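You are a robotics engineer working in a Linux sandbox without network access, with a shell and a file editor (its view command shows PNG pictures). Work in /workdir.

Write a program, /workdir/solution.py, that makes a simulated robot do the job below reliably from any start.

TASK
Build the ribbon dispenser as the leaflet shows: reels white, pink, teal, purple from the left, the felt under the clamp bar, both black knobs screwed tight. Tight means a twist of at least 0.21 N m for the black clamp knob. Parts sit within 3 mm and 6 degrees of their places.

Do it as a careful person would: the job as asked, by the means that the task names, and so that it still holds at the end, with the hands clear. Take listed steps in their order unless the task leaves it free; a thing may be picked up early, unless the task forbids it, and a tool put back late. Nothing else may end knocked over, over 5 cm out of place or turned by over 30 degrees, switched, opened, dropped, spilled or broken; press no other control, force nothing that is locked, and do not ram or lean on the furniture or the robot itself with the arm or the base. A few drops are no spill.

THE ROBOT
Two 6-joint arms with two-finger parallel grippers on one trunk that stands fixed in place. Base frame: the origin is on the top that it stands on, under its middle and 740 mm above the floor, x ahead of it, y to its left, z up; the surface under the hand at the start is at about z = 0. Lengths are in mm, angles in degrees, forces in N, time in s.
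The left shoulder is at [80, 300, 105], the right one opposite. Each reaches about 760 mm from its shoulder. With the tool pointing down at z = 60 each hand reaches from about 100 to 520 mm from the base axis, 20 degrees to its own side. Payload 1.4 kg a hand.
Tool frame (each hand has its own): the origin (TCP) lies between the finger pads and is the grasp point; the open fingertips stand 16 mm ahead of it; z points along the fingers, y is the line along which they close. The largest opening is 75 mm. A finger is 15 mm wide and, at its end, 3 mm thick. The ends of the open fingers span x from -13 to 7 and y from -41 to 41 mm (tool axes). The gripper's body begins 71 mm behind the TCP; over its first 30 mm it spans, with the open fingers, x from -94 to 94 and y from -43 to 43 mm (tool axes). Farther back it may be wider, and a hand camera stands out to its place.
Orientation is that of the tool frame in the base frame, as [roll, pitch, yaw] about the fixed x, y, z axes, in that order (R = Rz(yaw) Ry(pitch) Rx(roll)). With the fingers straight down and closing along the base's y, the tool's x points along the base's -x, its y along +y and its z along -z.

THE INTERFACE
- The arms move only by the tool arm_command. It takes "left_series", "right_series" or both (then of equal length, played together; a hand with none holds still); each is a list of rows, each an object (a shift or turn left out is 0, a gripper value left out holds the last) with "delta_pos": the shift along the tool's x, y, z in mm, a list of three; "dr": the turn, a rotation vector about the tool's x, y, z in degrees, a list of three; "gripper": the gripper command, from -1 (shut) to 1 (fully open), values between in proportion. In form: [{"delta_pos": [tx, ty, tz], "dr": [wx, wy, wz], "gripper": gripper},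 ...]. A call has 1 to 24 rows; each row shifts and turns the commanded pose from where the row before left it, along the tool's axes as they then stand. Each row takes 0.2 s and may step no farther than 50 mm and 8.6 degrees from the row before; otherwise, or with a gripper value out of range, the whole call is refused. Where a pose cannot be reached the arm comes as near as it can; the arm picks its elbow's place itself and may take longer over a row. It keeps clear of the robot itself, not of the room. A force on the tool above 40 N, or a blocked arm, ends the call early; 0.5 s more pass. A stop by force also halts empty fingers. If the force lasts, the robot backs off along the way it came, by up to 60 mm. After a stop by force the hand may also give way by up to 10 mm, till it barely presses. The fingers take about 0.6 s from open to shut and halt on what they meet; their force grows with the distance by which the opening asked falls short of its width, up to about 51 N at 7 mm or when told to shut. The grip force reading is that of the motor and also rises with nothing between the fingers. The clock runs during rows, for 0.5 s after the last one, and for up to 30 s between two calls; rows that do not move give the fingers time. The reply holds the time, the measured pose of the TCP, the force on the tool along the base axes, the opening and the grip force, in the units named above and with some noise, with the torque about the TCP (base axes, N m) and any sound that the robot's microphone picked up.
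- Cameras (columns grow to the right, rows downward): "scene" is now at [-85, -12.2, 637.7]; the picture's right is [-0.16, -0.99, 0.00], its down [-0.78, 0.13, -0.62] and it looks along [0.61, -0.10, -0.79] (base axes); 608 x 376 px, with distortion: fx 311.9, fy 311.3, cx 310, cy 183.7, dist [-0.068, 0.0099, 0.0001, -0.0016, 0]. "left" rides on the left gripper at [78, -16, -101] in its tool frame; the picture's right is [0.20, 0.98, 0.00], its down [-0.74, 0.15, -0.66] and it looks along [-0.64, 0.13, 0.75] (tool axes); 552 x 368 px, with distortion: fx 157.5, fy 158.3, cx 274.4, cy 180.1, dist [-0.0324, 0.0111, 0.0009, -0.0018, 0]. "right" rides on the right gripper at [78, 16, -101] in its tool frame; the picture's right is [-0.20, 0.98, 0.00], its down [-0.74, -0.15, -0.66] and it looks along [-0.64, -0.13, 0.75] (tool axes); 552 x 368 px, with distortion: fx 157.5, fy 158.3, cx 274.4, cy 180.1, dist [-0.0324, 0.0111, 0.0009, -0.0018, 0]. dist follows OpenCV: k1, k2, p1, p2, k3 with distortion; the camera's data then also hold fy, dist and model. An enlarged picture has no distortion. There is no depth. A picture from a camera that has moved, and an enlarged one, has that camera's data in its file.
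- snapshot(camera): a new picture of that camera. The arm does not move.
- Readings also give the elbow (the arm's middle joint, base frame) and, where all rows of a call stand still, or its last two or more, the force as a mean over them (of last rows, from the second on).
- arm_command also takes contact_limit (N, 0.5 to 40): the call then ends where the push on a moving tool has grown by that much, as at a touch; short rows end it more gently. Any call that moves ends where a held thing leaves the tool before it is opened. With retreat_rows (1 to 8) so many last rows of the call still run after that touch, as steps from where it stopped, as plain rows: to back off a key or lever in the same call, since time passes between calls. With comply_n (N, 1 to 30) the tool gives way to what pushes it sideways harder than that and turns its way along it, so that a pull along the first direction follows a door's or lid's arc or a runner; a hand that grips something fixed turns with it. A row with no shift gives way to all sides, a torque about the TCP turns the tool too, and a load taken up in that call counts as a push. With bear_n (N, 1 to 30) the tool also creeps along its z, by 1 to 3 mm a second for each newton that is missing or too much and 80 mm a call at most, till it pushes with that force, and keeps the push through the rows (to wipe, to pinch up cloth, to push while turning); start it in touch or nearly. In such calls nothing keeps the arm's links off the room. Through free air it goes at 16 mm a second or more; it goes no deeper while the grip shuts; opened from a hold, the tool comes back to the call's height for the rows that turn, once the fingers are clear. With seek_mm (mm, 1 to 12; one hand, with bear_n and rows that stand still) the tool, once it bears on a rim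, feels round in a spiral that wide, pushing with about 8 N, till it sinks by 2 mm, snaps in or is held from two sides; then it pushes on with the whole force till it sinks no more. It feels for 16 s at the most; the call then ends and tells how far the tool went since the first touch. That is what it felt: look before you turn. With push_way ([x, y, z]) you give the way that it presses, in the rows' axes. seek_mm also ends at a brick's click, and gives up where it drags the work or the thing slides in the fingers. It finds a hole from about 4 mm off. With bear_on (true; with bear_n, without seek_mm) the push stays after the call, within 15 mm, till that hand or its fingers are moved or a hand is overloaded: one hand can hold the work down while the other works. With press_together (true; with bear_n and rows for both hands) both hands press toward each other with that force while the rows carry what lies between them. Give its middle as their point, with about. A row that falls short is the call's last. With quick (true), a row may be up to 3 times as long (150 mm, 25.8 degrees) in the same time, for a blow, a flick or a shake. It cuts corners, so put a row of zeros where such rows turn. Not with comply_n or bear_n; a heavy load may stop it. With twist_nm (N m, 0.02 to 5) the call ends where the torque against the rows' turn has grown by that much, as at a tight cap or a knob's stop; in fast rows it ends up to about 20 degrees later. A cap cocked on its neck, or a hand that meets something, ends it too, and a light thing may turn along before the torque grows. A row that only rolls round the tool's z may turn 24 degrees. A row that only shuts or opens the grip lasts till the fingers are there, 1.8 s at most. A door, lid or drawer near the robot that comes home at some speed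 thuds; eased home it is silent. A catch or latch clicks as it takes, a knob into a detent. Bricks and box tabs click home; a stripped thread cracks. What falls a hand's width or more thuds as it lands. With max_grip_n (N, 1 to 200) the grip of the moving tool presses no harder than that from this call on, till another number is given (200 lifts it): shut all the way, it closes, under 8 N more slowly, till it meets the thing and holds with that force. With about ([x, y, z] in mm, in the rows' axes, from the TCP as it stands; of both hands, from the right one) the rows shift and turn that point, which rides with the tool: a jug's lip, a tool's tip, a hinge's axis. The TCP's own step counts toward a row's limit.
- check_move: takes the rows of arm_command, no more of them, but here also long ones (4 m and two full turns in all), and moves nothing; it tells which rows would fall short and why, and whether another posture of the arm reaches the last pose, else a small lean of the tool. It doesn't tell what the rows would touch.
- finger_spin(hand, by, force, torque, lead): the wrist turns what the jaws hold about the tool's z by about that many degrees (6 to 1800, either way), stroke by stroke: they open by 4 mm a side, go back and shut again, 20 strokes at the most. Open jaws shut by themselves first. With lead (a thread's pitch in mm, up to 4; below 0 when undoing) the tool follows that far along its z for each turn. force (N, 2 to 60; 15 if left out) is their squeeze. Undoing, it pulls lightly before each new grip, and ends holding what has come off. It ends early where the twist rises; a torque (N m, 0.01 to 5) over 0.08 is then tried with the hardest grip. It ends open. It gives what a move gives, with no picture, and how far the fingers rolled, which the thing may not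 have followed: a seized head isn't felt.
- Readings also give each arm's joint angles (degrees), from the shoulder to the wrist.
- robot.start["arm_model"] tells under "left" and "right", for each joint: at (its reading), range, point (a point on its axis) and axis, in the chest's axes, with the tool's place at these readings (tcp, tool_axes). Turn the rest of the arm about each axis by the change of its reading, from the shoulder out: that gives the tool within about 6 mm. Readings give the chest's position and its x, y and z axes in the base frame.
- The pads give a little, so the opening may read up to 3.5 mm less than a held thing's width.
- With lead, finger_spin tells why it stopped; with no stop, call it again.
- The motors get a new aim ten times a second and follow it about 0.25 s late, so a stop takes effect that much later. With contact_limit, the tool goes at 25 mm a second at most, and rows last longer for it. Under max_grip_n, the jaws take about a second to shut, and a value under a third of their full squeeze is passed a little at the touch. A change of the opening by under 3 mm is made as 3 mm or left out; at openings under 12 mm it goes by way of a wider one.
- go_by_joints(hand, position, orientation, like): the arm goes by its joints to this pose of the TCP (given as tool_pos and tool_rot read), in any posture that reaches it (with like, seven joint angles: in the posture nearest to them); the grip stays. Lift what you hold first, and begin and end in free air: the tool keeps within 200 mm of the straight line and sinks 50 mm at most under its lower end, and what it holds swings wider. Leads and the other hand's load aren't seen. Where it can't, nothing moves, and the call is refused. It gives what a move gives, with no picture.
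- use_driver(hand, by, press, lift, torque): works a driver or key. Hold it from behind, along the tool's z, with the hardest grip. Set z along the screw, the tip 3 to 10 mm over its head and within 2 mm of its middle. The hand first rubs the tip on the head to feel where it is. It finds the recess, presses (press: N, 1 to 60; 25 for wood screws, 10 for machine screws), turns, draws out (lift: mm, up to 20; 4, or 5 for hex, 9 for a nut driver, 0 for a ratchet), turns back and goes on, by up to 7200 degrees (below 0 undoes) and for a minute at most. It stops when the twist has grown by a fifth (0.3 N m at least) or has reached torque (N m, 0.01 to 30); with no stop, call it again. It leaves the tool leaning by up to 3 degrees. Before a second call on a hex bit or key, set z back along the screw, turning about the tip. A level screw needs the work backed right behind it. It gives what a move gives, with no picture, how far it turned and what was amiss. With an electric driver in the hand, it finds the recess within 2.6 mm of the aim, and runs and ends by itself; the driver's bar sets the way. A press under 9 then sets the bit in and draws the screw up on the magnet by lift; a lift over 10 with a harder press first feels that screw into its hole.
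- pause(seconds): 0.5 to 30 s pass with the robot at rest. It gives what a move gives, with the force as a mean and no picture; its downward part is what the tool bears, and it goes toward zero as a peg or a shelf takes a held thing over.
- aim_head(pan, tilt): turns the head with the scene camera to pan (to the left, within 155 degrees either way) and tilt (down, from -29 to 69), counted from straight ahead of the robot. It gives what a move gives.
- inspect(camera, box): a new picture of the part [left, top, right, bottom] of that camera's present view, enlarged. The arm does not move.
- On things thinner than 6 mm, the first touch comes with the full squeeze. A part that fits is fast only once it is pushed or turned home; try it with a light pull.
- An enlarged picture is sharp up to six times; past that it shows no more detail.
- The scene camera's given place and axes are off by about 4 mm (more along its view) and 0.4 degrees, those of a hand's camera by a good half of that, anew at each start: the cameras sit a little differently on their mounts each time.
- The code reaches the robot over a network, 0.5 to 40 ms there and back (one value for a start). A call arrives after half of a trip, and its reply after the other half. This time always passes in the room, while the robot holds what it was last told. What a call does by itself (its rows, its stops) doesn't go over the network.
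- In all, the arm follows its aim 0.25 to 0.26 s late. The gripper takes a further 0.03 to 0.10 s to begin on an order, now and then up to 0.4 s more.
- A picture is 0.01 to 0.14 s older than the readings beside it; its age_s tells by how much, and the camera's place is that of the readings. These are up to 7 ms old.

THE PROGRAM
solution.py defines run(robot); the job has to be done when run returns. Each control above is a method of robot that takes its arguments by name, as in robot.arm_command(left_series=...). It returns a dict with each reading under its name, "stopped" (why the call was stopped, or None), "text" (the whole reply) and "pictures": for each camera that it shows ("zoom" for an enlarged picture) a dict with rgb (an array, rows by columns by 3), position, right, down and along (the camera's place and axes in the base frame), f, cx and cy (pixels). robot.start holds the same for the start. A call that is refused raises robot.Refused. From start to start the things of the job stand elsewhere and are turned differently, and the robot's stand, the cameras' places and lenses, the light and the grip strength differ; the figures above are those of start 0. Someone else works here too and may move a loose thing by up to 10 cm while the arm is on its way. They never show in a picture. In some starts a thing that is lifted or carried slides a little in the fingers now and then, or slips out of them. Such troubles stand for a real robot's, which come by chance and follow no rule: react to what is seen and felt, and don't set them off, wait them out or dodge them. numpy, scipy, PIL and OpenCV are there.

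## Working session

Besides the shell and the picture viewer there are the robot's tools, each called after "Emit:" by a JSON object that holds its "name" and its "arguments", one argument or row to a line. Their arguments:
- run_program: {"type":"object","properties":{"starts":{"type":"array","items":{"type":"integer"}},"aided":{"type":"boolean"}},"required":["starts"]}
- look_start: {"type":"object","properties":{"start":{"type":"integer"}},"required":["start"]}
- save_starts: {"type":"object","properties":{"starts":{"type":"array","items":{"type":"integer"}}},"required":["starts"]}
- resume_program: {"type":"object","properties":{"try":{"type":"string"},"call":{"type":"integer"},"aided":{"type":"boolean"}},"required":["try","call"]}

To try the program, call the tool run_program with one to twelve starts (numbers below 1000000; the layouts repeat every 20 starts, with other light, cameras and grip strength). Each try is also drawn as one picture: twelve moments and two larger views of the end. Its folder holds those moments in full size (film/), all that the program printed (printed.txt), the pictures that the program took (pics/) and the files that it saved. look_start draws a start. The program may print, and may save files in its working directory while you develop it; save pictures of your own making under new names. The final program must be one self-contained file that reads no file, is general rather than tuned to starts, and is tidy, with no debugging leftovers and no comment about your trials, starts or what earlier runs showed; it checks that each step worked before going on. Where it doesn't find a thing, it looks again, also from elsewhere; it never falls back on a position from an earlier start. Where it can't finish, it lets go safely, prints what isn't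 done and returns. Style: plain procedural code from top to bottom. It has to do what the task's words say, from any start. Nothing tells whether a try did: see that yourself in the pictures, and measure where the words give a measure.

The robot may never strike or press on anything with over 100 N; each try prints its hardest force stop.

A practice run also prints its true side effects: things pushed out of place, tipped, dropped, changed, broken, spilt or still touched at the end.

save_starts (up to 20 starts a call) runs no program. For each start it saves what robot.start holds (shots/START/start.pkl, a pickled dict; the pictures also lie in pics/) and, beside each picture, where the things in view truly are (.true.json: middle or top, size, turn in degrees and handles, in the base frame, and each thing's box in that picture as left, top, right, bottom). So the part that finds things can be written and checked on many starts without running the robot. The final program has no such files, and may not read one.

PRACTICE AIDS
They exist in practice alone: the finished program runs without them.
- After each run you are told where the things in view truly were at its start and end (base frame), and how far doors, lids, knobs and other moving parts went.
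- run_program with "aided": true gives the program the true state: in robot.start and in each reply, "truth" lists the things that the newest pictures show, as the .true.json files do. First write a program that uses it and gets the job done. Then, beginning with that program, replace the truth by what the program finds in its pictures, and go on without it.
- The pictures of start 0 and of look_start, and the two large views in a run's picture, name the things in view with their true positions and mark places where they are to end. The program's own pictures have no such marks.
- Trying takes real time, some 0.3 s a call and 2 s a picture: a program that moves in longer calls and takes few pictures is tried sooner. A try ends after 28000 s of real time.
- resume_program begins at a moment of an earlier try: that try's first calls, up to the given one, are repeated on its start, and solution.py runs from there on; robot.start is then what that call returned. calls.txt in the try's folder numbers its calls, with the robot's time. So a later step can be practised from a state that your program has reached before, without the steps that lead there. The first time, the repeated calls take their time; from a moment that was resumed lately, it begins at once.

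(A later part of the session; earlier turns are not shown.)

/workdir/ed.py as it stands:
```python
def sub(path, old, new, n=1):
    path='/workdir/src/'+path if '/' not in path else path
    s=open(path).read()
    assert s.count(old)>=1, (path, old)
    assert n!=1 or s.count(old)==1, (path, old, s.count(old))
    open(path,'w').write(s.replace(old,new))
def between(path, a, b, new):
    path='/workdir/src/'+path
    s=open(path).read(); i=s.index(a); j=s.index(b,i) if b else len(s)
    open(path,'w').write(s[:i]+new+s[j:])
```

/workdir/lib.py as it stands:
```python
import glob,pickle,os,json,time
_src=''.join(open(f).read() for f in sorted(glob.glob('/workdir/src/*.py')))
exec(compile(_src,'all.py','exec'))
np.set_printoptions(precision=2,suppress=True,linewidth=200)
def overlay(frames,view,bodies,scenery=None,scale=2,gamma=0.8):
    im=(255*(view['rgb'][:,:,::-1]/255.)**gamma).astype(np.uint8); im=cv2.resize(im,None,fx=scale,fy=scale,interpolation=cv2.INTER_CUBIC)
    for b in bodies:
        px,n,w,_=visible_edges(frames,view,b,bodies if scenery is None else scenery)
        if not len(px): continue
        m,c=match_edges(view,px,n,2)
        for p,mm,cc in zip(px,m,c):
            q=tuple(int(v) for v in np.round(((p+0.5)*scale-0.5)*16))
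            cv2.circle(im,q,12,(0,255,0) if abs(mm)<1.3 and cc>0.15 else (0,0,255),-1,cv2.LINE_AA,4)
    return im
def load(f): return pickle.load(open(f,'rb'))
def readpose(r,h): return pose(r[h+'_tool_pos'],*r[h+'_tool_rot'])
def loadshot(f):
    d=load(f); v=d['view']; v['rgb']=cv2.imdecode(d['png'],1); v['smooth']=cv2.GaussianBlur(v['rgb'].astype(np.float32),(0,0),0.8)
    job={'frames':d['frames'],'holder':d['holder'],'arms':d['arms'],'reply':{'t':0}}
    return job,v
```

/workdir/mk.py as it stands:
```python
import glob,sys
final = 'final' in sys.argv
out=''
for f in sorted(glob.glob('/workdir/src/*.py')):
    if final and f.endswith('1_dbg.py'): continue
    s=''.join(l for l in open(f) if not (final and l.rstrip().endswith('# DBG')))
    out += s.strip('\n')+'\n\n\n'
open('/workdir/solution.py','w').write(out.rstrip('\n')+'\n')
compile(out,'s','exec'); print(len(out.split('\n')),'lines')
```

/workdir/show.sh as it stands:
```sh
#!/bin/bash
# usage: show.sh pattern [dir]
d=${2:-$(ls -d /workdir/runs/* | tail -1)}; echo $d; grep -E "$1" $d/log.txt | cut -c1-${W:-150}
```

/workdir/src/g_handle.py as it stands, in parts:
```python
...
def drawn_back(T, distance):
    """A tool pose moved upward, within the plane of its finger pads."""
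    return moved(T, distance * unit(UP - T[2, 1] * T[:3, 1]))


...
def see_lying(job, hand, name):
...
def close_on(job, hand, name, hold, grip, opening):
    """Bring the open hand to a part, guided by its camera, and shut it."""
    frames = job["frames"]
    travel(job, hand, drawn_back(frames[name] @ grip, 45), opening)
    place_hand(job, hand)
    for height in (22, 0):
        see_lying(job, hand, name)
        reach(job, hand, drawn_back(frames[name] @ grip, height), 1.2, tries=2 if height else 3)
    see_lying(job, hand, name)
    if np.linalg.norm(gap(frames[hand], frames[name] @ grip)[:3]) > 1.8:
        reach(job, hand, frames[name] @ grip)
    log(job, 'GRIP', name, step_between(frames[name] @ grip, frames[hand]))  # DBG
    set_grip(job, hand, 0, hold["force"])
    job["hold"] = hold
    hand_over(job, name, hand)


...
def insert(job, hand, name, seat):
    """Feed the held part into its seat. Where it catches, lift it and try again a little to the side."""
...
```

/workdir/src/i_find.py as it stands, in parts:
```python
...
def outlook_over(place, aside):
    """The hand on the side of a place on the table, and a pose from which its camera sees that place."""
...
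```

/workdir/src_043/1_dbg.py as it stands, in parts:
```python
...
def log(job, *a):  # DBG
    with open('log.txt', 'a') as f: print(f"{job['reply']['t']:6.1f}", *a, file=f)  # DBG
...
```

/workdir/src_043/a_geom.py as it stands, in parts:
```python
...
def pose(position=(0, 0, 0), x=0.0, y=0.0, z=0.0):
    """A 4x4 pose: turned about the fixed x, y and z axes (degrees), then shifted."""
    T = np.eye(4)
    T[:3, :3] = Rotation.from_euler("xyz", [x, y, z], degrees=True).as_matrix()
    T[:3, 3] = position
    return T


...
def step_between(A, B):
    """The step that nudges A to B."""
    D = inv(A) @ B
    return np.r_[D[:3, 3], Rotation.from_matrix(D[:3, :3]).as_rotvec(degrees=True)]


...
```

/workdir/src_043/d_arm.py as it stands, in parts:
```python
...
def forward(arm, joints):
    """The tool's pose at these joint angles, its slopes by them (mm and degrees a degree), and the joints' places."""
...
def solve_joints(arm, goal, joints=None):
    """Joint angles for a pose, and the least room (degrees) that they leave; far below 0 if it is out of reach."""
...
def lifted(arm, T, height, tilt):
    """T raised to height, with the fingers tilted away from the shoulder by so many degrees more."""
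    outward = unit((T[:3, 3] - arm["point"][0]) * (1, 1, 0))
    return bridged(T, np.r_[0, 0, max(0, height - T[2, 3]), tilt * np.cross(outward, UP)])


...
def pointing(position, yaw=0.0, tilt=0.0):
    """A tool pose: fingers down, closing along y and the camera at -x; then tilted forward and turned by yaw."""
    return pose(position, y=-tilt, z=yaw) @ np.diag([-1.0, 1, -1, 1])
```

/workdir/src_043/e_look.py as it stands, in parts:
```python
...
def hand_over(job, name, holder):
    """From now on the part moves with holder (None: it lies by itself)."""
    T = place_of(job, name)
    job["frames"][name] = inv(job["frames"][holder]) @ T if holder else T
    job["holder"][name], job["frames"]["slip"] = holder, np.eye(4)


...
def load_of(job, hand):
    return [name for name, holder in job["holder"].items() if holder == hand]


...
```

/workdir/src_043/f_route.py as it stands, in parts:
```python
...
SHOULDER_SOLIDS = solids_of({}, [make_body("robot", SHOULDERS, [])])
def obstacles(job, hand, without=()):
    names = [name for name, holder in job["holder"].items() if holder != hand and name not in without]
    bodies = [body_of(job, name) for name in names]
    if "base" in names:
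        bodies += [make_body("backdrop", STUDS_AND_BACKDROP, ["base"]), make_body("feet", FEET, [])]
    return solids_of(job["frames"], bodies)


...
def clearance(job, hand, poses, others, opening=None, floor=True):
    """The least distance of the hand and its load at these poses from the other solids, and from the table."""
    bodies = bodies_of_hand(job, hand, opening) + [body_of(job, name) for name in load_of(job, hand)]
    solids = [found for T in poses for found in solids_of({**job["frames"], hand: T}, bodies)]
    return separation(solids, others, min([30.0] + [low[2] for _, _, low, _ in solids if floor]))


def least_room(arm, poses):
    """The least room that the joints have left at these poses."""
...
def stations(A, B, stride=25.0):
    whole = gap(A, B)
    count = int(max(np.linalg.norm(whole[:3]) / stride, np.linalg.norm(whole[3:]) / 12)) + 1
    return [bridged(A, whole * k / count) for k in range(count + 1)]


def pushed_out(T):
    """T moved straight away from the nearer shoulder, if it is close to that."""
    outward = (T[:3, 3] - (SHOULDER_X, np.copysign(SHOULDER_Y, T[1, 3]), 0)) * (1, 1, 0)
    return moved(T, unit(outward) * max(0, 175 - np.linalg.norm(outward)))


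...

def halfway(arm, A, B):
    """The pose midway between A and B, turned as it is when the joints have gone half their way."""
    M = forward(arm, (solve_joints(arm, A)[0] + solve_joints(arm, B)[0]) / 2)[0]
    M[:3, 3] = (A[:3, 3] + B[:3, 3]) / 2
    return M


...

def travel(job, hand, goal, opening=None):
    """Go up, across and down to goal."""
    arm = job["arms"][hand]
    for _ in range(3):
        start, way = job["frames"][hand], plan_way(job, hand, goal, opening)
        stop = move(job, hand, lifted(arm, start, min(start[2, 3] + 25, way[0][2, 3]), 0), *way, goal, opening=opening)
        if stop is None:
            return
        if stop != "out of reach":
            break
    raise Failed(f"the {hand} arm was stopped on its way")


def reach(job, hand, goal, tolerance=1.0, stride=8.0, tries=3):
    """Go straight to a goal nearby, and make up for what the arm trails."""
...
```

View /tmp/m.png

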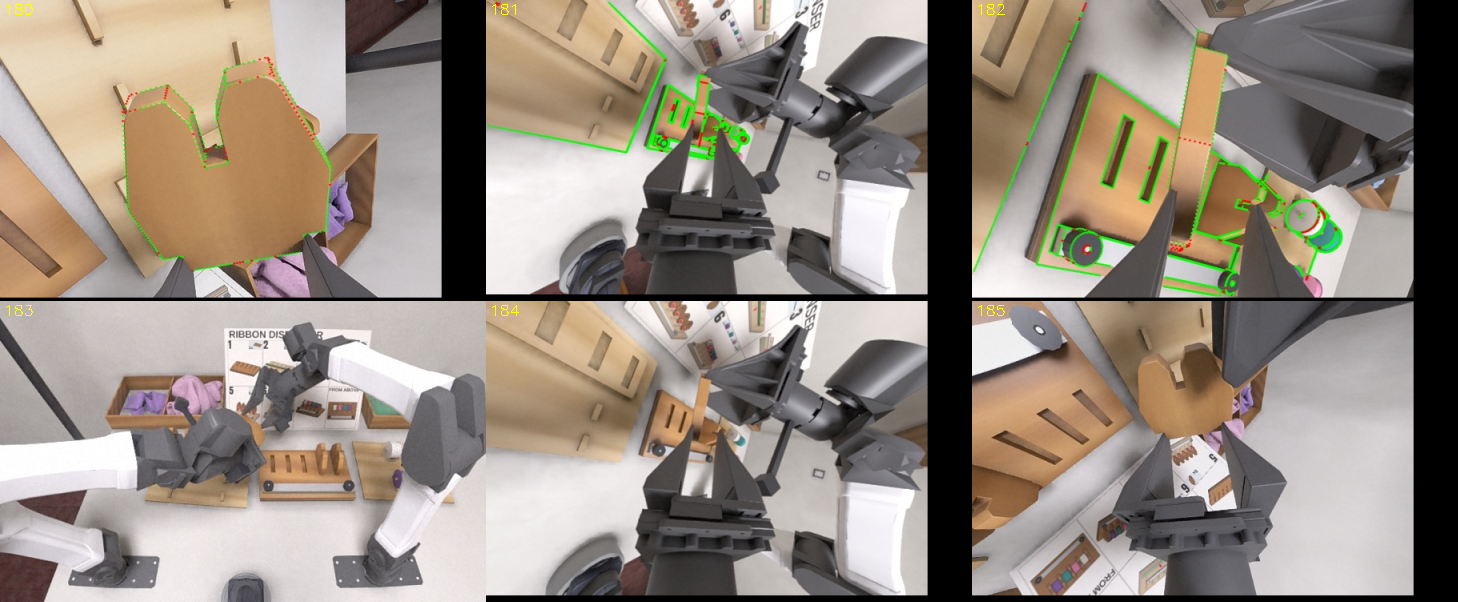

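```bash
cd /workdir && cp -r src src_045 && cat ed.py exp_drop.py inject.py exp_res.py tcp.py 2>/dev/null
```

```text
def sub(path, old, new, n=1):
    path='/workdir/src/'+path if '/' not in path else path
    s=open(path).read()
    assert s.count(old)>=1, (path, old)
    assert n!=1 or s.count(old)==1, (path, old, s.count(old))
    open(path,'w').write(s.replace(old,new))
def between(path, a, b, new):
    path='/workdir/src/'+path
    s=open(path).read(); i=s.index(a); j=s.index(b,i) if b else len(s)
    open(path,'w').write(s[:i]+new+s[j:])
import lib
from lib import *
from inject import Dropper
import os,re
def run(robot):
    seed=int(re.search(r'start(\d+)',os.getcwd()).group(1)); rng=np.random.default_rng(seed)
    job=begin(Dropper(robot,seed)); get_ready(job); take_stock(job)
    lib.screw_down=lambda *a: None
    real=lib.put_in; todo={int(rng.choice(c)) for c in ([0,1],[2,3],[4,5,6,7,8],[9,10,11,12])}; cur=[0]
    def put(job,name,seat):
        job['robot'].armed=cur[0] in todo; todo.discard(cur[0])
        try: real(job,name,seat)
        finally: job['robot'].armed=False
    lib.put_in=put
    for step,(kind,seat) in enumerate(STEPS):
        cur[0]=step
        try:
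            name=mount(job,kind,seat); job["done"][name], job["frames"][name] = step, seat
            checkpoint(job, name.replace(' ', ''))
        except job['mishaps'] as e:
            log(job,'FAILED',e); print('FAILED',e); give_up(job)
            if kind=='upright': break
    check_work(job); print('done',len(job['done']))
import numpy as np
class Dropper:
    """Practice only: lets go of the held thing somewhere on a long carry."""
    def __init__(self, robot, seed): self.robot=robot; self.armed=False; self.rng=np.random.default_rng(seed); self.last=robot.start; self.dropped=0
    def __getattr__(self, k): return getattr(self.robot, k)
    def arm_command(self, **kw):
        hand='left' if 'left_series' in kw else 'right'; rows=kw[hand+'_series']
        far=sum(np.linalg.norm(r.get('delta_pos',[0,0,0])) for r in rows)
        w=self.last[hand+'_gripper_width']
        if self.armed and far>120 and self.last[hand+'_grasp_force']>8 and w>5:
            self.armed=False; self.dropped+=1
            steps=np.cumsum([np.linalg.norm(r['delta_pos'])+5 for r in rows]); k=int(np.searchsorted(steps,self.rng.uniform(0,steps[-1])))
            k=min(max(k,0),len(rows)-1); rows=[dict(r) for r in rows[:k+2]]; rows[k]['gripper']=(w+5)/37.5-1
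            self.robot.arm_command(**{hand+'_series':rows})
            self.robot.arm_command(**{hand+'_series':[{'gripper':-1}]})
            self.last=dict(self.robot.pause(seconds=1)); self.last['stopped']='the held thing left the tool (injected)'
            return self.last
        self.last=self.robot.arm_command(**kw); return self.last
import lib
from lib import *
def go(robot,cp,step,name,screw=False):
    job=restore(robot,cp)
    back_off(job); take_stock(job); kind,seat=STEPS[step]
    try:
        fetch(job,name,seat,1)
        if job['holder'][name] in SIDE: put_in(job,name,seat)
        checkpoint(job,'in')
        if screw: screw_down(job,name,seat)
        print('OK')
    except job['mishaps'] as e:
        log(job,'MISHAP',e); print('mishap',e)
        for c in ('scene','left','right'): shot(job,look(job,c),[],[])
        checkpoint(job,'mishap')
def mnt(robot,cp,step):
    job=restore(robot,cp); kind,seat=STEPS[step]
    back_off(job); take_stock(job)
    try: print('OK',mount(job,kind,seat))
    except job['mishaps'] as e: print('failed',e)
from lib import *
import lib,sys
out=[]
lib.log=lambda j,*a: out.append(' '.join(str(x) for x in a))
lib.clear_of_robot=lambda *a: True
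for arg in sys.argv[1:]:
    f,name=arg.split(':'); name=name.replace('_',' '); job=load('runs/'+f+'.pkl'); job['reply']={'t':0}; job['misses']=[]; F,H,A=job['frames'],job['holder'],job['arms']; kind=kind_of(name)
    seat=[s for i,(k,s) in enumerate(STEPS) if kind_of(k)==kind and i not in job['done'].values()][0]
    if H[name] in SIDE: hand_over(job,name,None)
    print(f,name,step_between(pose(),F[name]))
    for _ in range(5):
        t=time.time(); p=plan_grip(job,name,seat); print('   ',out[-1],round(time.time()-t))
        if len(p)==1 or p[2] is HANDLING[kind]: break
        _,hand,hold,grip,opening,turn=p; F[name]=F[name]@turn; F[hand]=F[name]@grip; job['hold']=hold; hand_over(job,name,hand); A[hand]['opening']=hold['width']; t=time.time()
        if hold.get('passes'):
            r=plan_pass(job,name,seat); print('   ',out[-1],round(time.time()-t))
            if r: break
        try: T=plan_rest(job,name,seat)
        except Failed as e: print('   ',e); break
        print('   ',out[-1],round(time.time()-t)); F[name]=T; H[name]=None
```

```bash
cd /workdir && cat lib.py && cat > /tmp/e1.py <<'EOF'
import sys; sys.path.insert(0,'/workdir')
from ed import *
between('f_route.py','def halfway(','def travel(','''def ways_across(arm, start, goal, height):
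    """Ways from above start to above goal: straight ones, with the hand turning as the joints do, and the joints' own arc."""
    for tilt, straight in ((0, True), (12, True), (25, True), (0, False), (12, False)):
        A, B = lifted(arm, start, height, tilt), lifted(arm, goal, height, tilt)
        first, last = (solve_joints(arm, pushed_out(T))[0] for T in (A, B))
        middle = [forward(arm, first + share * (last - first))[0] for share in ((0.5,) if straight else (0.25, 0.5, 0.75))]
        if straight:
            middle[0][:3, 3] = (pushed_out(A)[:3, 3] + pushed_out(B)[:3, 3]) / 2
        yield [A, pushed_out(A), *middle, pushed_out(B), B], tilt + 40 * (not straight)


def plan_way(job, hand, goal, opening):
    """The corners of the lowest way across to above goal that is clear of everything."""
    arm, start, others = job["arms"][hand], job["frames"][hand], obstacles(job, hand)
    opening, best, wanted = max(opening or 0, arm["opening"]), None, 24 if load_of(job, hand) else 16
    for height in min(start[2, 3], goal[2, 3]) + np.arange(0, 150, 15):
        for corners, detour in ways_across(arm, start, goal, height):
            legs = [stations(a, b) for a, b in zip(corners, corners[1:])]
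            room = least_room(arm, sum(legs, []))
            clear = min(clearance(job, hand, sum(legs, []), others, opening),
                        clearance(job, hand, sum(legs[1:-1], []), SHOULDER_SOLIDS, opening) + wanted)
            merit = min(clear, wanted) + 0.5 * min(room, 3) - 0.01 * height - 0.01 * detour
            if best is None or merit > best[0]:
                best = merit, corners, clear, room
            if room >= 3:
                break
        if best[2] >= wanted and best[3] >= 3:
            break
    log(job, 'travel', hand, 'z', round(best[1][0][2, 3]), round(best[1][-1][2, 3]), 'clear', round(best[2], 1), 'room', round(best[3], 1), 'ARC' * (len(best[1]) > 5))  # DBG
    return best[1]


''')
sub('g_handle.py','''    for height in (22, 0):
        see_lying(job, hand, name)
        reach(job, hand, drawn_back(frames[name] @ grip, height), 1.2, tries=2 if height else 3)
''','''    for height in (22, 0):
        see_lying(job, hand, name)
        aside = step_between(frames[hand], frames[name] @ grip)[1]
        if abs(aside) > (opening - hold["width"]) / 4:
            reach(job, hand, frames[hand] @ pose((0, aside, 0)), tries=1)
        reach(job, hand, drawn_back(frames[name] @ grip, height), 1.2, tries=2 if height else 3)
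''')
EOF
python3 /tmp/e1.py && python3 mk.py && grep -n "rule\[\"open\"\]" src/g_handle.py
```

```text
import glob,pickle,os,json,time
_src=''.join(open(f).read() for f in sorted(glob.glob('/workdir/src/*.py')))
exec(compile(_src,'all.py','exec'))
np.set_printoptions(precision=2,suppress=True,linewidth=200)
def overlay(frames,view,bodies,scenery=None,scale=2,gamma=0.8):
    im=(255*(view['rgb'][:,:,::-1]/255.)**gamma).astype(np.uint8); im=cv2.resize(im,None,fx=scale,fy=scale,interpolation=cv2.INTER_CUBIC)
    for b in bodies:
        px,n,w,_=visible_edges(frames,view,b,bodies if scenery is None else scenery)
        if not len(px): continue
        m,c=match_edges(view,px,n,2)
        for p,mm,cc in zip(px,m,c):
            q=tuple(int(v) for v in np.round(((p+0.5)*scale-0.5)*16))
            cv2.circle(im,q,12,(0,255,0) if abs(mm)<1.3 and cc>0.15 else (0,0,255),-1,cv2.LINE_AA,4)
    return im
def load(f): return pickle.load(open(f,'rb'))
def readpose(r,h): return pose(r[h+'_tool_pos'],*r[h+'_tool_rot'])
def loadshot(f):
    d=load(f); v=d['view']; v['rgb']=cv2.imdecode(d['png'],1); v['smooth']=cv2.GaussianBlur(v['rgb'].astype(np.float32),(0,0),0.8)
    job={'frames':d['frames'],'holder':d['holder'],'arms':d['arms'],'reply':{'t':0}}
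    return job,v
1831 lines
237:            apart = clearance(job, taker, [turn @ grip], giving, rule["open"], False)
258:        close_on(job, OTHER[giver], name, rule, grip, rule["open"])
```

```bash
cd /workdir && cat > /tmp/e2.py <<'EOF'
import sys; sys.path.insert(0,'/workdir')
from ed import *
sub('g_handle.py','giving, rule["open"], False)','giving, rule["open"] + 12, False)')
sub('g_handle.py','name, rule, grip, rule["open"])','name, rule, grip, rule["open"] + 12)')
EOF
python3 /tmp/e2.py && python3 mk.py && cat > /tmp/tw.py <<'EOF'
import sys; sys.path.insert(0,'/workdir')
from lib import *
import lib
lib.log=lambda j,*a: print(*a)
job=load('/workdir/runs/045_start90/cp_mishap170.pkl'); job['reply']={'t':0}
F=job['frames']; 
for n in load_of(job,'left'): hand_over(job,n,None)
arm=job['arms']['left']
park_=pointing((135,490,150),35,8)
for goal in (outlook_over(np.array([135.,45]),-80)[1], outlook_over(np.array([135.,45]),0)[1], forward(arm,np.array([67,-10,122,24,111,-99.]))[0]):
    for a,b in ((park_,goal),(goal,park_)):
        F['left']=a; t=time.time(); w=plan_way(job,'left',b,75); print(np.array([c[:3,3] for c in w]).round().tolist(), round(time.time()-t,1))
EOF
export OMP_NUM_THREADS=1 OPENBLAS_NUM_THREADS=1; python3 /tmp/tw.py; python3 tcp.py 045_start90/cp_mishap226:upright_3 2>&1 | cut -c1-200
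```

```text
1831 lines
travel left z 150 160 clear 30.0 room 10.0 ARC
[[135.0, 490.0, 150.0], [135.0, 490.0, 150.0], [237.0, 390.0, 153.0], [247.0, 251.0, 155.0], [164.0, 143.0, 158.0], [33.0, 117.0, 160.0], [33.0, 117.0, 160.0]] 0.3
travel left z 160 150 clear 30.0 room 10.0 ARC
[[33.0, 117.0, 160.0], [33.0, 117.0, 160.0], [164.0, 143.0, 158.0], [247.0, 251.0, 155.0], [237.0, 390.0, 153.0], [135.0, 490.0, 150.0], [135.0, 490.0, 150.0]] 0.3
travel left z 150 160 clear 30.0 room 10.3 ARC
[[135.0, 490.0, 150.0], [135.0, 490.0, 150.0], [226.0, 408.0, 153.0], [253.0, 292.0, 155.0], [209.0, 184.0, 158.0], [112.0, 123.0, 160.0], [112.0, 123.0, 160.0]] 0.3
travel left z 160 150 clear 30.0 room 10.3 ARC
[[112.0, 123.0, 160.0], [112.0, 123.0, 160.0], [209.0, 184.0, 158.0], [253.0, 292.0, 155.0], [226.0, 408.0, 153.0], [135.0, 490.0, 150.0], [135.0, 490.0, 150.0]] 0.3
travel left z 150 180 clear 30.0 room 8.8 
[[135.0, 490.0, 150.0], [135.0, 490.0, 150.0], [217.0, 241.0, 165.0], [300.0, -8.0, 180.0], [300.0, -8.0, 180.0]] 0.1
travel left z 180 150 clear 30.0 room 8.8 
[[300.0, -8.0, 180.0], [300.0, -8.0, 180.0], [217.0, 241.0, 165.0], [135.0, 490.0, 150.0], [135.0, 490.0, 150.0]] 0.1
045_start90/cp_mishap226 upright 3 [132.36  50.7    7.52  81.38  21.86  24.01]
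    PLAN upright 3 -11.9 right cost 10 open 75 tilt 90 z [ 0.05 -0.1  -0.99] [ 84.  35.  85.  66.  94. -36.] 0
    PASS upright 3 -4.8 right [-0.15  0.74 -0.65] [25. 26. 72. 67. 43. 33.] left [ 0.58 -0.47 -0.67] [ 67. -10. 122.  24. 111. -99.] 3
```

```bash
cd /workdir && printf "import sys; sys.path.insert(0,'/workdir')\nfrom exp_drop import *\n" > solution.py
```

```text
(no output)
```

Emit:
{"name": "run_program", "arguments": {
  "starts": [107,112,115,117,118,110],
  "aided": false
}}

```text
start 107: the program ran to its end; ended at 763 s after 663 calls; force stops 0; side effects: none; picture: runs/046_start107/film.png
truly, at the start (base frame, mm): wooden upright middle [387.0, 337.0, 47.0], turned -84.0 degrees; wooden upright middle [392.0, 291.0, 47.0], turned -84.0 degrees; wooden upright middle [396.0, 245.0, 47.0], turned -84.0 degrees; wooden upright middle [401.0, 200.0, 47.0], turned -84.0 degrees; wooden upright middle [406.0, 154.0, 47.0], turned -84.0 degrees; white lace reel middle [384.0, -319.0, 34.0], turned -2.0 degrees; pink ribbon reel middle [281.0, -406.0, 34.0], turned -2.0 degrees; teal ribbon reel middle [381.0, -409.0, 34.0], turned -2.0 degrees; purple ribbon reel middle [284.0, -316.0, 34.0], turned -2.0 degrees; green felt strip middle [252.0, 231.0, 19.0], turned -84.0 degrees; silver clamp bar middle [307.0, 236.0, 20.0], turned -84.0 degrees; black clamp knob middle [211.0, -236.0, 7.0], turned 96.0 degrees; black clamp knob middle [420.0, -224.0, 15.0], turned 136.0 degrees; board of uprights middle [342.0, 240.0, 8.0], turned -84.0 degrees; board of reels middle [333.0, -337.0, 7.0], turned -92.0 degrees; small pink lace top middle [602.0, 277.0, 31.0], its own corners (two of the hem, then the upper outer ends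) [[618.0, 350.0, 10.0], [666.0, 185.0, 2.0], [597.0, 252.0, 1.0], [583.0, 273.0, 1.0]], the middle of its top edge [662.0, 247.0, 2.0], 15% lying open
truly, at the end (base frame, mm): wooden upright middle [344.0, 27.0, 51.0], turned 90.0 degrees; wooden upright middle [344.0, -16.0, 51.0], turned -90.0 degrees; wooden upright middle [344.0, -60.0, 51.0], turned -90.0 degrees; wooden upright middle [344.0, -103.0, 51.0], turned -90.0 degrees; wooden upright middle [344.0, -146.0, 51.0], turned -90.0 degrees; white lace reel middle [344.0, 5.0, 71.0], turned 0.0 degrees; pink ribbon reel middle [344.0, -38.0, 71.0], turned 0.0 degrees; teal ribbon reel middle [344.0, -81.0, 71.0], turned -180.0 degrees; purple ribbon reel middle [344.0, -124.0, 72.0], turned 0.0 degrees; green felt strip middle [260.0, -61.0, 27.0], turned -90.0 degrees; silver clamp bar middle [259.0, -60.0, 33.0], turned -90.0 degrees; black clamp knob middle [259.0, -164.0, 44.0], turned 159.0 degrees; black clamp knob middle [260.0, 44.0, 49.0], turned 136.0 degrees; board of reels middle [333.0, -337.0, 7.0], turned -92.0 degrees; board of uprights middle [342.0, 240.0, 8.0], turned -84.0 degrees
Trying again: the left arm was stopped on its way
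Trying again: the right arm was stopped on its way
Trying again: the right hand met something
Trying again: the left arm was stopped on its way
Trying again: the right arm was stopped on its way
done 13

start 112: the program ran to its end; ended at 758 s after 648 calls; force stops 0; side effects: none; picture: runs/046_start112/film.png
truly, at the start (base frame, mm): wooden upright middle [394.0, 378.0, 47.0], turned -91.0 degrees; wooden upright middle [393.0, 332.0, 47.0], turned -91.0 degrees; wooden upright middle [392.0, 286.0, 47.0], turned -91.0 degrees; wooden upright middle [390.0, 240.0, 47.0], turned -91.0 degrees; wooden upright middle [389.0, 194.0, 47.0], turned -91.0 degrees; white lace reel middle [375.0, -275.0, 34.0], turned 0.0 degrees; pink ribbon reel middle [275.0, -365.0, 34.0], turned 0.0 degrees; teal ribbon reel middle [375.0, -365.0, 34.0], turned 0.0 degrees; purple ribbon reel middle [275.0, -275.0, 34.0], turned 0.0 degrees; green felt strip middle [247.0, 290.0, 19.0], turned -91.0 degrees; silver clamp bar middle [302.0, 288.0, 20.0], turned -91.0 degrees; black clamp knob middle [182.0, -233.0, 7.0], turned -85.0 degrees; black clamp knob middle [357.0, -164.0, 12.0], turned 170.0 degrees; board of uprights middle [337.0, 287.0, 8.0], turned -91.0 degrees; board of reels middle [325.0, -295.0, 7.0], turned -90.0 degrees; small pink lace top middle [602.0, 327.0, 31.0], its own corners (two of the hem, then the upper outer ends) [[618.0, 400.0, 10.0], [666.0, 235.0, 2.0], [597.0, 302.0, 1.0], [583.0, 323.0, 1.0]], the middle of its top edge [662.0, 297.0, 2.0], 15% lying open
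truly, at the end (base frame, mm): wooden upright middle [344.0, 77.0, 51.0], turned -90.0 degrees; wooden upright middle [344.0, 34.0, 51.0], turned -90.0 degrees; wooden upright middle [344.0, -10.0, 51.0], turned -90.0 degrees; wooden upright middle [344.0, -53.0, 51.0], turned -90.0 degrees; wooden upright middle [344.0, -96.0, 51.0], turned -90.0 degrees; white lace reel middle [343.0, 55.0, 72.0], turned 0.0 degrees; pink ribbon reel middle [344.0, 12.0, 71.0], turned 0.0 degrees; teal ribbon reel middle [344.0, -31.0, 72.0], turned -179.0 degrees; purple ribbon reel middle [344.0, -74.0, 72.0], turned 1.0 degrees; green felt strip middle [260.0, -10.0, 27.0], turned -90.0 degrees; silver clamp bar middle [260.0, -10.0, 33.0], turned -90.0 degrees; black clamp knob middle [260.0, -114.0, 49.0], turned -85.0 degrees; black clamp knob middle [260.0, 94.0, 44.0], turned -13.0 degrees; board of reels middle [325.0, -295.0, 7.0], turned -90.0 degrees; board of uprights middle [337.0, 287.0, 8.0], turned -91.0 degrees
Trying again: the left arm was stopped on its way
Trying again: the right arm was stopped on its way
Trying again: the left arm was stopped on its way
Trying again: the right arm was stopped on its way
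done 13

start 115: the program ran to its end; ended at 1092 s after 926 calls; force stops 1, the hardest at 40 N; side effects: none; picture: runs/046_start115/film.png
truly, at the start (base frame, mm): wooden upright middle [387.0, 319.0, 47.0], turned -88.0 degrees; wooden upright middle [388.0, 273.0, 47.0], turned -88.0 degrees; wooden upright middle [390.0, 227.0, 47.0], turned -88.0 degrees; wooden upright middle [391.0, 181.0, 47.0], turned -88.0 degrees; wooden upright middle [393.0, 135.0, 47.0], turned -88.0 degrees; white lace reel middle [378.0, -324.0, 34.0], turned -3.0 degrees; pink ribbon reel middle [273.0, -407.0, 34.0], turned -3.0 degrees; teal ribbon reel middle [373.0, -413.0, 34.0], turned -3.0 degrees; purple ribbon reel middle [278.0, -318.0, 34.0], turned -3.0 degrees; green felt strip middle [245.0, 222.0, 19.0], turned -88.0 degrees; silver clamp bar middle [300.0, 224.0, 20.0], turned -88.0 degrees; black clamp knob middle [268.0, -247.0, 15.0], turned 15.0 degrees; black clamp knob middle [438.0, -250.0, 13.0], turned 22.0 degrees; board of uprights middle [335.0, 225.0, 8.0], turned -88.0 degrees; board of reels middle [327.0, -341.0, 7.0], turned -93.0 degrees; small pink lace top middle [602.0, 277.0, 31.0], its own corners (two of the hem, then the upper outer ends) [[618.0, 350.0, 10.0], [666.0, 185.0, 2.0], [597.0, 252.0, 1.0], [583.0, 273.0, 1.0]], the middle of its top edge [662.0, 247.0, 2.0], 15% lying open
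truly, at the end (base frame, mm): wooden upright middle [344.0, 27.0, 51.0], turned -90.0 degrees; wooden upright middle [344.0, -16.0, 51.0], turned -90.0 degrees; wooden upright middle [344.0, -60.0, 51.0], turned -90.0 degrees; wooden upright middle [344.0, -103.0, 51.0], turned -90.0 degrees; wooden upright middle [344.0, -147.0, 51.0], turned -90.0 degrees; white lace reel middle [344.0, 5.0, 72.0], turned 0.0 degrees; pink ribbon reel middle [343.0, -38.0, 71.0], turned 0.0 degrees; teal ribbon reel middle [344.0, -82.0, 72.0], turned 0.0 degrees; purple ribbon reel middle [344.0, -125.0, 72.0], turned 0.0 degrees; green felt strip middle [259.0, -59.0, 27.0], turned -90.0 degrees; silver clamp bar middle [260.0, -61.0, 33.0], turned -90.0 degrees; black clamp knob middle [260.0, 44.0, 49.0], turned 17.0 degrees; black clamp knob middle [305.0, -509.0, 7.0], turned 74.0 degrees; board of reels middle [327.0, -341.0, 7.0], turned -93.0 degrees; board of uprights middle [335.0, 225.0, 8.0], turned -88.0 degrees
Trying again: the left arm was stopped on its way
Trying again: the left hand met something
Trying again: the right arm was stopped on its way
Trying again: the right hand met something
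Trying again: the right arm was stopped on its way
Trying again: the right arm was stopped on its way
Trying again: the right hand met something
Trying again: the right hand met something
Trying again: no way to take hold of knob 2
Trying again: knob 2 is not where it was
FAILED knob 2 could not be put in
Trying again: the left arm was stopped on its way
Trying again: the right arm was stopped on its way
done 12

start 117: the program ran to its end; ended at 663 s after 598 calls; force stops 0; side effects: none; picture: runs/046_start117/film.png
truly, at the start (base frame, mm): wooden upright middle [380.0, 427.0, 47.0], turned -84.0 degrees; wooden upright middle [385.0, 382.0, 47.0], turned -84.0 degrees; wooden upright middle [390.0, 336.0, 47.0], turned -84.0 degrees; wooden upright middle [395.0, 290.0, 47.0], turned -84.0 degrees; wooden upright middle [400.0, 244.0, 47.0], turned -84.0 degrees; white lace reel middle [375.0, -225.0, 34.0], turned 0.0 degrees; pink ribbon reel middle [275.0, -315.0, 34.0], turned 0.0 degrees; teal ribbon reel middle [375.0, -315.0, 34.0], turned 0.0 degrees; purple ribbon reel middle [275.0, -225.0, 34.0], turned 0.0 degrees; green felt strip middle [246.0, 320.0, 19.0], turned -84.0 degrees; silver clamp bar middle [301.0, 326.0, 20.0], turned -84.0 degrees; black clamp knob middle [190.0, -217.0, 7.0], turned 11.0 degrees; black clamp knob middle [364.0, -125.0, 15.0], turned -78.0 degrees; board of uprights middle [336.0, 330.0, 8.0], turned -84.0 degrees; board of reels middle [325.0, -245.0, 7.0], turned -90.0 degrees; green shorts middle [596.0, -288.0, 37.0], its own corners (two of the hem, then the upper outer ends) [[558.0, -264.0, 1.0], [577.0, -350.0, 2.0], [627.0, -312.0, 2.0], [642.0, -263.0, 1.0]], the middle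 of its top edge [688.0, -282.0, 6.0], 24% lying open
truly, at the end (base frame, mm): wooden upright middle [343.0, 127.0, 51.0], turned -90.0 degrees; wooden upright middle [344.0, 84.0, 51.0], turned -90.0 degrees; wooden upright middle [344.0, 40.0, 51.0], turned -90.0 degrees; wooden upright middle [344.0, -3.0, 51.0], turned -90.0 degrees; wooden upright middle [344.0, -46.0, 51.0], turned -90.0 degrees; white lace reel middle [343.0, 105.0, 71.0], turned 0.0 degrees; pink ribbon reel middle [344.0, 62.0, 71.0], turned 0.0 degrees; teal ribbon reel middle [344.0, 19.0, 71.0], turned -180.0 degrees; purple ribbon reel middle [344.0, -25.0, 72.0], turned 178.0 degrees; green felt strip middle [260.0, 41.0, 27.0], turned -90.0 degrees; silver clamp bar middle [260.0, 40.0, 33.0], turned -90.0 degrees; black clamp knob middle [260.0, -64.0, 49.0], turned 17.0 degrees; black clamp knob middle [260.0, 144.0, 49.0], turned -77.0 degrees; board of uprights middle [336.0, 330.0, 8.0], turned -84.0 degrees; board of reels middle [325.0, -245.0, 7.0], turned -90.0 degrees
Trying again: the left arm was stopped on its way
Trying again: the right arm was stopped on its way
Trying again: the left arm was stopped on its way
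Trying again: the right arm was stopped on its way
done 13

start 118: the program ran to its end; ended at 725 s after 627 calls; force stops 0; side effects: none; picture: runs/046_start118/film.png
truly, at the start (base frame, mm): wooden upright middle [401.0, 324.0, 47.0], turned -97.0 degrees; wooden upright middle [395.0, 278.0, 47.0], turned -97.0 degrees; wooden upright middle [389.0, 233.0, 47.0], turned -97.0 degrees; wooden upright middle [383.0, 187.0, 47.0], turned -97.0 degrees; wooden upright middle [377.0, 141.0, 47.0], turned -97.0 degrees; white lace reel middle [383.0, -327.0, 34.0], turned 1.0 degrees; pink ribbon reel middle [284.0, -418.0, 34.0], turned 1.0 degrees; teal ribbon reel middle [384.0, -417.0, 34.0], turned 1.0 degrees; purple ribbon reel middle [283.0, -328.0, 34.0], turned 1.0 degrees; green felt strip middle [245.0, 251.0, 19.0], turned -97.0 degrees; silver clamp bar middle [300.0, 244.0, 20.0], turned -97.0 degrees; black clamp knob middle [235.0, -244.0, 15.0], turned -108.0 degrees; black clamp knob middle [394.0, -230.0, 15.0], turned -55.0 degrees; board of uprights middle [335.0, 240.0, 8.0], turned -97.0 degrees; board of reels middle [333.0, -348.0, 7.0], turned -89.0 degrees; small pink lace top middle [602.0, 277.0, 31.0], its own corners (two of the hem, then the upper outer ends) [[618.0, 350.0, 10.0], [666.0, 185.0, 2.0], [597.0, 252.0, 1.0], [583.0, 273.0, 1.0]], the middle of its top edge [662.0, 247.0, 2.0], 15% lying open
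truly, at the end (base frame, mm): wooden upright middle [344.0, 27.0, 51.0], turned -90.0 degrees; wooden upright middle [344.0, -16.0, 51.0], turned 90.0 degrees; wooden upright middle [344.0, -60.0, 51.0], turned -90.0 degrees; wooden upright middle [344.0, -103.0, 51.0], turned -90.0 degrees; wooden upright middle [344.0, -147.0, 51.0], turned -90.0 degrees; white lace reel middle [344.0, 5.0, 71.0], turned 0.0 degrees; pink ribbon reel middle [344.0, -38.0, 71.0], turned 0.0 degrees; teal ribbon reel middle [344.0, -81.0, 71.0], turned 180.0 degrees; purple ribbon reel middle [344.0, -124.0, 72.0], turned 0.0 degrees; green felt strip middle [260.0, -60.0, 27.0], turned -90.0 degrees; silver clamp bar middle [260.0, -61.0, 33.0], turned -90.0 degrees; black clamp knob middle [260.0, -164.0, 49.0], turned -107.0 degrees; black clamp knob middle [260.0, 44.0, 49.0], turned -56.0 degrees; board of reels middle [333.0, -348.0, 7.0], turned -89.0 degrees; board of uprights middle [335.0, 240.0, 8.0], turned -97.0 degrees
Trying again: the left arm was stopped on its way
Trying again: the right arm was stopped on its way
Trying again: the left arm was stopped on its way
Trying again: the right arm was stopped on its way
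done 13

start 110: the program ran to its end; ended at 839 s after 810 calls; force stops 0; side effects: none; picture: runs/046_start110/film.png
truly, at the start (base frame, mm): wooden upright middle [403.0, 213.0, 47.0], turned -94.0 degrees; wooden upright middle [400.0, 167.0, 47.0], turned -94.0 degrees; wooden upright middle [396.0, 121.0, 47.0], turned -94.0 degrees; wooden upright middle [393.0, 75.0, 47.0], turned -94.0 degrees; wooden upright middle [389.0, 29.0, 47.0], turned -94.0 degrees; white lace reel middle [383.0, -429.0, 34.0], turned -4.0 degrees; pink ribbon reel middle [277.0, -512.0, 34.0], turned -4.0 degrees; teal ribbon reel middle [377.0, -519.0, 34.0], turned -4.0 degrees; purple ribbon reel middle [283.0, -422.0, 34.0], turned -4.0 degrees; green felt strip middle [252.0, 132.0, 19.0], turned -94.0 degrees; silver clamp bar middle [306.0, 128.0, 20.0], turned -94.0 degrees; black clamp knob middle [149.0, -349.0, 7.0], turned 105.0 degrees; black clamp knob middle [384.0, -370.0, 15.0], turned -134.0 degrees; board of reels middle [332.0, -446.0, 7.0], turned -94.0 degrees; board of uprights middle [341.0, 125.0, 8.0], turned -94.0 degrees; purple sock middle [596.0, 307.0, 19.0], its own corners (two of the hem, then the upper outer ends) [[542.0, 277.0, 3.0], [648.0, 326.0, 1.0], [614.0, 342.0, 2.0], [601.0, 343.0, 7.0]], the middle of its top edge [616.0, 320.0, 51.0], 38% lying open
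truly, at the end (base frame, mm): wooden upright middle [344.0, -73.0, 51.0], turned -90.0 degrees; wooden upright middle [344.0, -116.0, 51.0], turned 90.0 degrees; wooden upright middle [344.0, -160.0, 51.0], turned -90.0 degrees; wooden upright middle [344.0, -203.0, 51.0], turned -90.0 degrees; wooden upright middle [344.0, -247.0, 51.0], turned -90.0 degrees; white lace reel middle [344.0, -95.0, 71.0], turned -180.0 degrees; pink ribbon reel middle [344.0, -138.0, 72.0], turned 180.0 degrees; teal ribbon reel middle [344.0, -181.0, 72.0], turned -180.0 degrees; purple ribbon reel middle [345.0, -225.0, 72.0], turned 178.0 degrees; green felt strip middle [260.0, -160.0, 27.0], turned -90.0 degrees; silver clamp bar middle [260.0, -159.0, 33.0], turned -90.0 degrees; black clamp knob middle [260.0, -264.0, 49.0], turned -113.0 degrees; black clamp knob middle [260.0, -56.0, 49.0], turned 166.0 degrees; board of reels middle [333.0, -446.0, 7.0], turned -94.0 degrees; dispenser base middle [314.0, -160.0, 25.0], turned -90.0 degrees; board of uprights middle [341.0, 125.0, 8.0], turned -94.0 degrees
Trying again: the left arm was stopped on its way
Trying again: the right arm was stopped on its way
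Trying again: the left arm was stopped on its way
Trying again: the right arm was stopped on its way
done 13
```

```bash
cd /workdir && python3 mk.py; W=170 ./show.sh "MISHAP|PLAN|CHECKPOINT|REST|PASS|SPOT knob|SPOT bar|SPOT felt|HELD|FAILED" runs/046_start115 | awk '{k=$1" "$2; if (k!=p) print; p=k}' | head -90
```

```text
1831 lines
runs/046_start115
  13.7 SPOT felt 0.78 [ 237.87  213.38   16.04    0.      0.   -177.76]
  13.7 PLAN felt -0.0 left cost 0 open 42 tilt 5 z [ 0.   -0.09 -1.  ] [ 27. -13. 138.  53.  86. -61.]
  40.9 HELD felt [-0.13 -0.84 -0.37  0.01 -1.22 -0.37]
 115.5 CHECKPOINT felt
 115.5 PLAN bar -0.0 left cost 0 open 42 tilt 5 z [ 0.   -0.09 -1.  ] [ 21.  -2. 128.  52.  85. -67.]
 127.5 HELD bar [ 0.02 -0.51  0.24 -0.18 -1.19 -0.14]
 133.8 MISHAP the left arm was stopped on its way
 133.8 CHECKPOINT mishap84
 142.1 SPOT bar 0.86 [269.83  20.71  26.02   2.01  18.3    1.69]
 159.7 SPOT bar 0.83 [271.24  18.64  23.17  -0.86  16.24  -0.9 ]
 159.7 PLAN bar -26.3 left cost 0 open 42 tilt 5 z [-0.28 -0.1  -0.95] [ 47.  30.  88.  70.  74. -44.]
 174.6 MISHAP the left hand met something
 174.6 CHECKPOINT mishap93
 181.9 SPOT bar 0.86 [269.14  21.18  27.06  -0.06  19.22  -0.  ]
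 188.1 SPOT bar 0.87 [269.74  19.13  25.84  27.38   0.67 177.61]
 188.1 PLAN bar -18.3 left cost 0 open 42 tilt 35 z [-0.25 -0.58 -0.78] [ 35.  12. 113.  45.  52. -46.]
 210.9 HELD bar [ 0.03 -0.13 -0.81  0.28 -0.23  0.07]
 274.4 CHECKPOINT bar
 274.4 PLAN knob 1 0.1 right cost 0 open 44 tilt 5 z [ 0.09  0.   -1.  ] [ 11.  -5. 132.  49.  91.  11.]
 295.5 HELD knob 1 [-0.77  0.27 -1.8  -0.25 -0.48 -0.26]
 311.1 CHECKPOINT knob1
 311.1 PLAN knob 2 -2.0 right cost 0 open 44 tilt 48 z [ 0.27  0.02 -0.96] [  6.  19. 103.  43.  91.   7.]
 324.1 HELD knob 2 [-0.34  0.45  1.6  -0.18 -0.3  -0.13]
 329.9 MISHAP the right arm was stopped on its way
 329.9 CHECKPOINT mishap168
 337.7 SPOT knob 2 0.77 [ 297.63 -199.46    2.97   28.95   16.18 -117.33]
 345.4 SPOT knob 2 0.69 [ 288.69 -199.36   14.71   80.18   14.32   16.66]
 345.4 PLAN knob 2 -9.4 right cost 0 open 34 tilt 32 z [-0.35  0.68 -0.65] [   0.   19.  114.   75.   47. -115.]
 364.2 MISHAP the right hand met something
 364.2 CHECKPOINT mishap177
 379.3 MISHAP the right arm was stopped on its way
 379.3 CHECKPOINT mishap180
 391.9 MISHAP the right arm was stopped on its way
 391.9 CHECKPOINT mishap183
 402.3 SPOT knob 2 0.74 [ 299.83 -209.17    2.99  -34.3    12.34  136.48]
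 410.2 SPOT knob 2 0.72 [ 299.36 -208.1    13.61  -89.48   53.56   89.48]
 410.2 PLAN knob 2 -22.0 right cost 10 open 38 tilt 85 z [-0.04  0.08 -1.  ] [ 10.   5. 124.  52.  85.  72.]
 425.9 MISHAP the right hand met something
 425.9 CHECKPOINT mishap192
 432.5 SPOT knob 2 0.81 [ 300.04 -203.62    2.93   37.27    5.52 -156.15]
 440.5 SPOT knob 2 0.78 [ 299.24 -208.     13.61  -89.12   53.9    89.11]
 440.5 PLAN knob 2 -24.9 right cost 10 open 38 tilt 85 z [-0.04  0.08 -1.  ] [ 10.   5. 124.  52.  85.  72.]
 457.1 MISHAP the right hand met something
 457.1 CHECKPOINT mishap201
 464.0 SPOT knob 2 0.78 [ 296.74 -205.7    -0.     -0.     -0.      0.  ]
 472.9 SPOT knob 2 0.66 [ 272.63 -205.83    3.05    4.05   28.65  -19.47]
 472.9 PLAN knob 2 -30
 472.9 MISHAP no way to take hold of knob 2
 472.9 CHECKPOINT mishap207
 484.3 SPOT knob 2 0.77 [ 296.67 -198.77    5.71   27.82   -9.25  -38.93]
 491.9 SPOT knob 2 0.69 [ 292.46 -208.9    14.98   19.37 -103.08 -126.03]
 491.9 PLAN knob 2 -18.3 right cost 15 open 24 tilt 90 z [-0.07  0.19 -0.98] [ 15.   9. 116.  56.  79.  -6.]
 511.4 HELD knob 2 [ 1.34  8.2  -1.28 -0.73  0.69 -2.28]
 511.4 PLAN knob 2 -10.6 right cost 10 open 38 tilt 85 z [ 0.17 -0.09 -0.98] [ 81.  25.  99.  59. 101.  -8.]
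 511.4 REST knob 2 -10.5 [149.64  -5.63  13.6  -87.75 -23.51  23.51] z [-0.04 -0.01 -1.  ] [ 68.  20. 100.  61.  88.  37.]
 544.9 SPOT knob 2 0.85 [143.9  -11.21  13.6  -90.79  52.32  90.79]
 544.9 PLAN knob 2 -10.5 right cost 10 open 38 tilt 70 z [ 0.17 -0.3  -0.94] [ 86.  34.  90.  73. 101. -33.]
 561.1 HELD knob 2 [ 0.1   0.15 -0.93  0.25  0.54  0.06]
 561.1 PLAN knob 2 -0.8 right cost 0 open 44 tilt 35 z [ 0.22  0.2  -0.96] [-49.  41.  73.  67.  73. -14.]
 561.1 REST knob 2 -1.2 [ 350.11 -574.45    7.8   -28.71   20.1     9.69] z [ 0.78 -0.1  -0.62] [-52.   6. 137.  -5.  56. -66.]
 584.3 SPOT knob 2 0.97 [ 356.34 -579.45   -0.01   -0.     -0.     -0.  ]
 584.3 PLAN knob 2 0.1 right cost 0 open 44 tilt 5 z [ 0.09 -0.   -1.  ] [-41.  36.  80.  60.  87. -41.]
 590.8 MISHAP knob 2 is not where it was
 590.8 CHECKPOINT mishap254
 590.8 FAILED knob 2 could not be put in
 596.5 PLAN upright 4 -1.7 left cost 0 open 28 tilt 48 z [ 0.74  0.03 -0.67] [ 35.  -0. 127.  12. 117.  27.]
 609.0 HELD upright 4 [ 4.21  0.19  1.8   0.23 -0.62 -0.01]
 632.6 CHECKPOINT upright4
 632.6 PLAN upright 2 -0.5 left cost 0 open 28 tilt 32 z [ 0.53  0.01 -0.85] [ 24.   3. 117.  31. 103.  22.]
 647.3 HELD upright 2 [ 0.39 -0.74 -0.28 -0.55 -0.02  0.05]
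 652.6 MISHAP the left arm was stopped on its way
 652.6 CHECKPOINT mishap279
 661.9 SPOT knob 2 0.93 [ 303.29 -518.2    -0.02    0.      0.     -0.  ]
 691.6 PLAN upright 2 -12.7 right cost 10 open 75 tilt 75 z [-0.    0.26 -0.97] [ 47.  38.  72.  59.  80. -42.]
 723.4 HELD upright 2 [-0.34  1.33  1.68 -0.01  0.22 -0.29]
 723.4 PASS upright 2 -1.6 right [ 0.11  0.72 -0.68] [27. 12. 91. 45. 53. 46.] left [ 0.58 -0.47 -0.67] [ 67. -10. 122.  24. 111. -99.]
 776.5 CHECKPOINT upright2
 776.5 PLAN upright 1 0.0 left cost 0 open 28 tilt 25 z [ 0.42  0.01 -0.91] [ 15.   4. 113.  38.  97.  16.]
 788.2 HELD upright 1 [0.19 0.4  0.73 0.62 0.26 0.34]
 806.6 CHECKPOINT upright1
 806.6 PLAN upright 3 0.0 left cost 0 open 28 tilt 25 z [ 0.42  0.01 -0.91] [  7.   2. 116.  37.  94.   8.]
 818.5 HELD upright 3 [ 0.52 -0.12  2.09  0.29 -0.69  0.06]
 833.4 CHECKPOINT upright3
 833.4 PLAN upright 5 0.0 left cost 0 open 28 tilt 25 z [ 0.42  0.01 -0.91] [ -2.   1. 117.  37.  90.   0.]
 844.9 HELD upright 5 [-0.22  0.26  0.85  0.48 -0.46  0.29]
 862.8 CHECKPOINT upright5
 862.8 PLAN white 0.0 right cost 0 open 46 tilt 25 z [ 0.41 -0.05 -0.91] [ -4.  -2. 122.  35.  91.  -3.]
 879.1 HELD white [ 0.15  0.08  0.64 -0.19  0.17  0.31]
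 899.0 CHECKPOINT white
```

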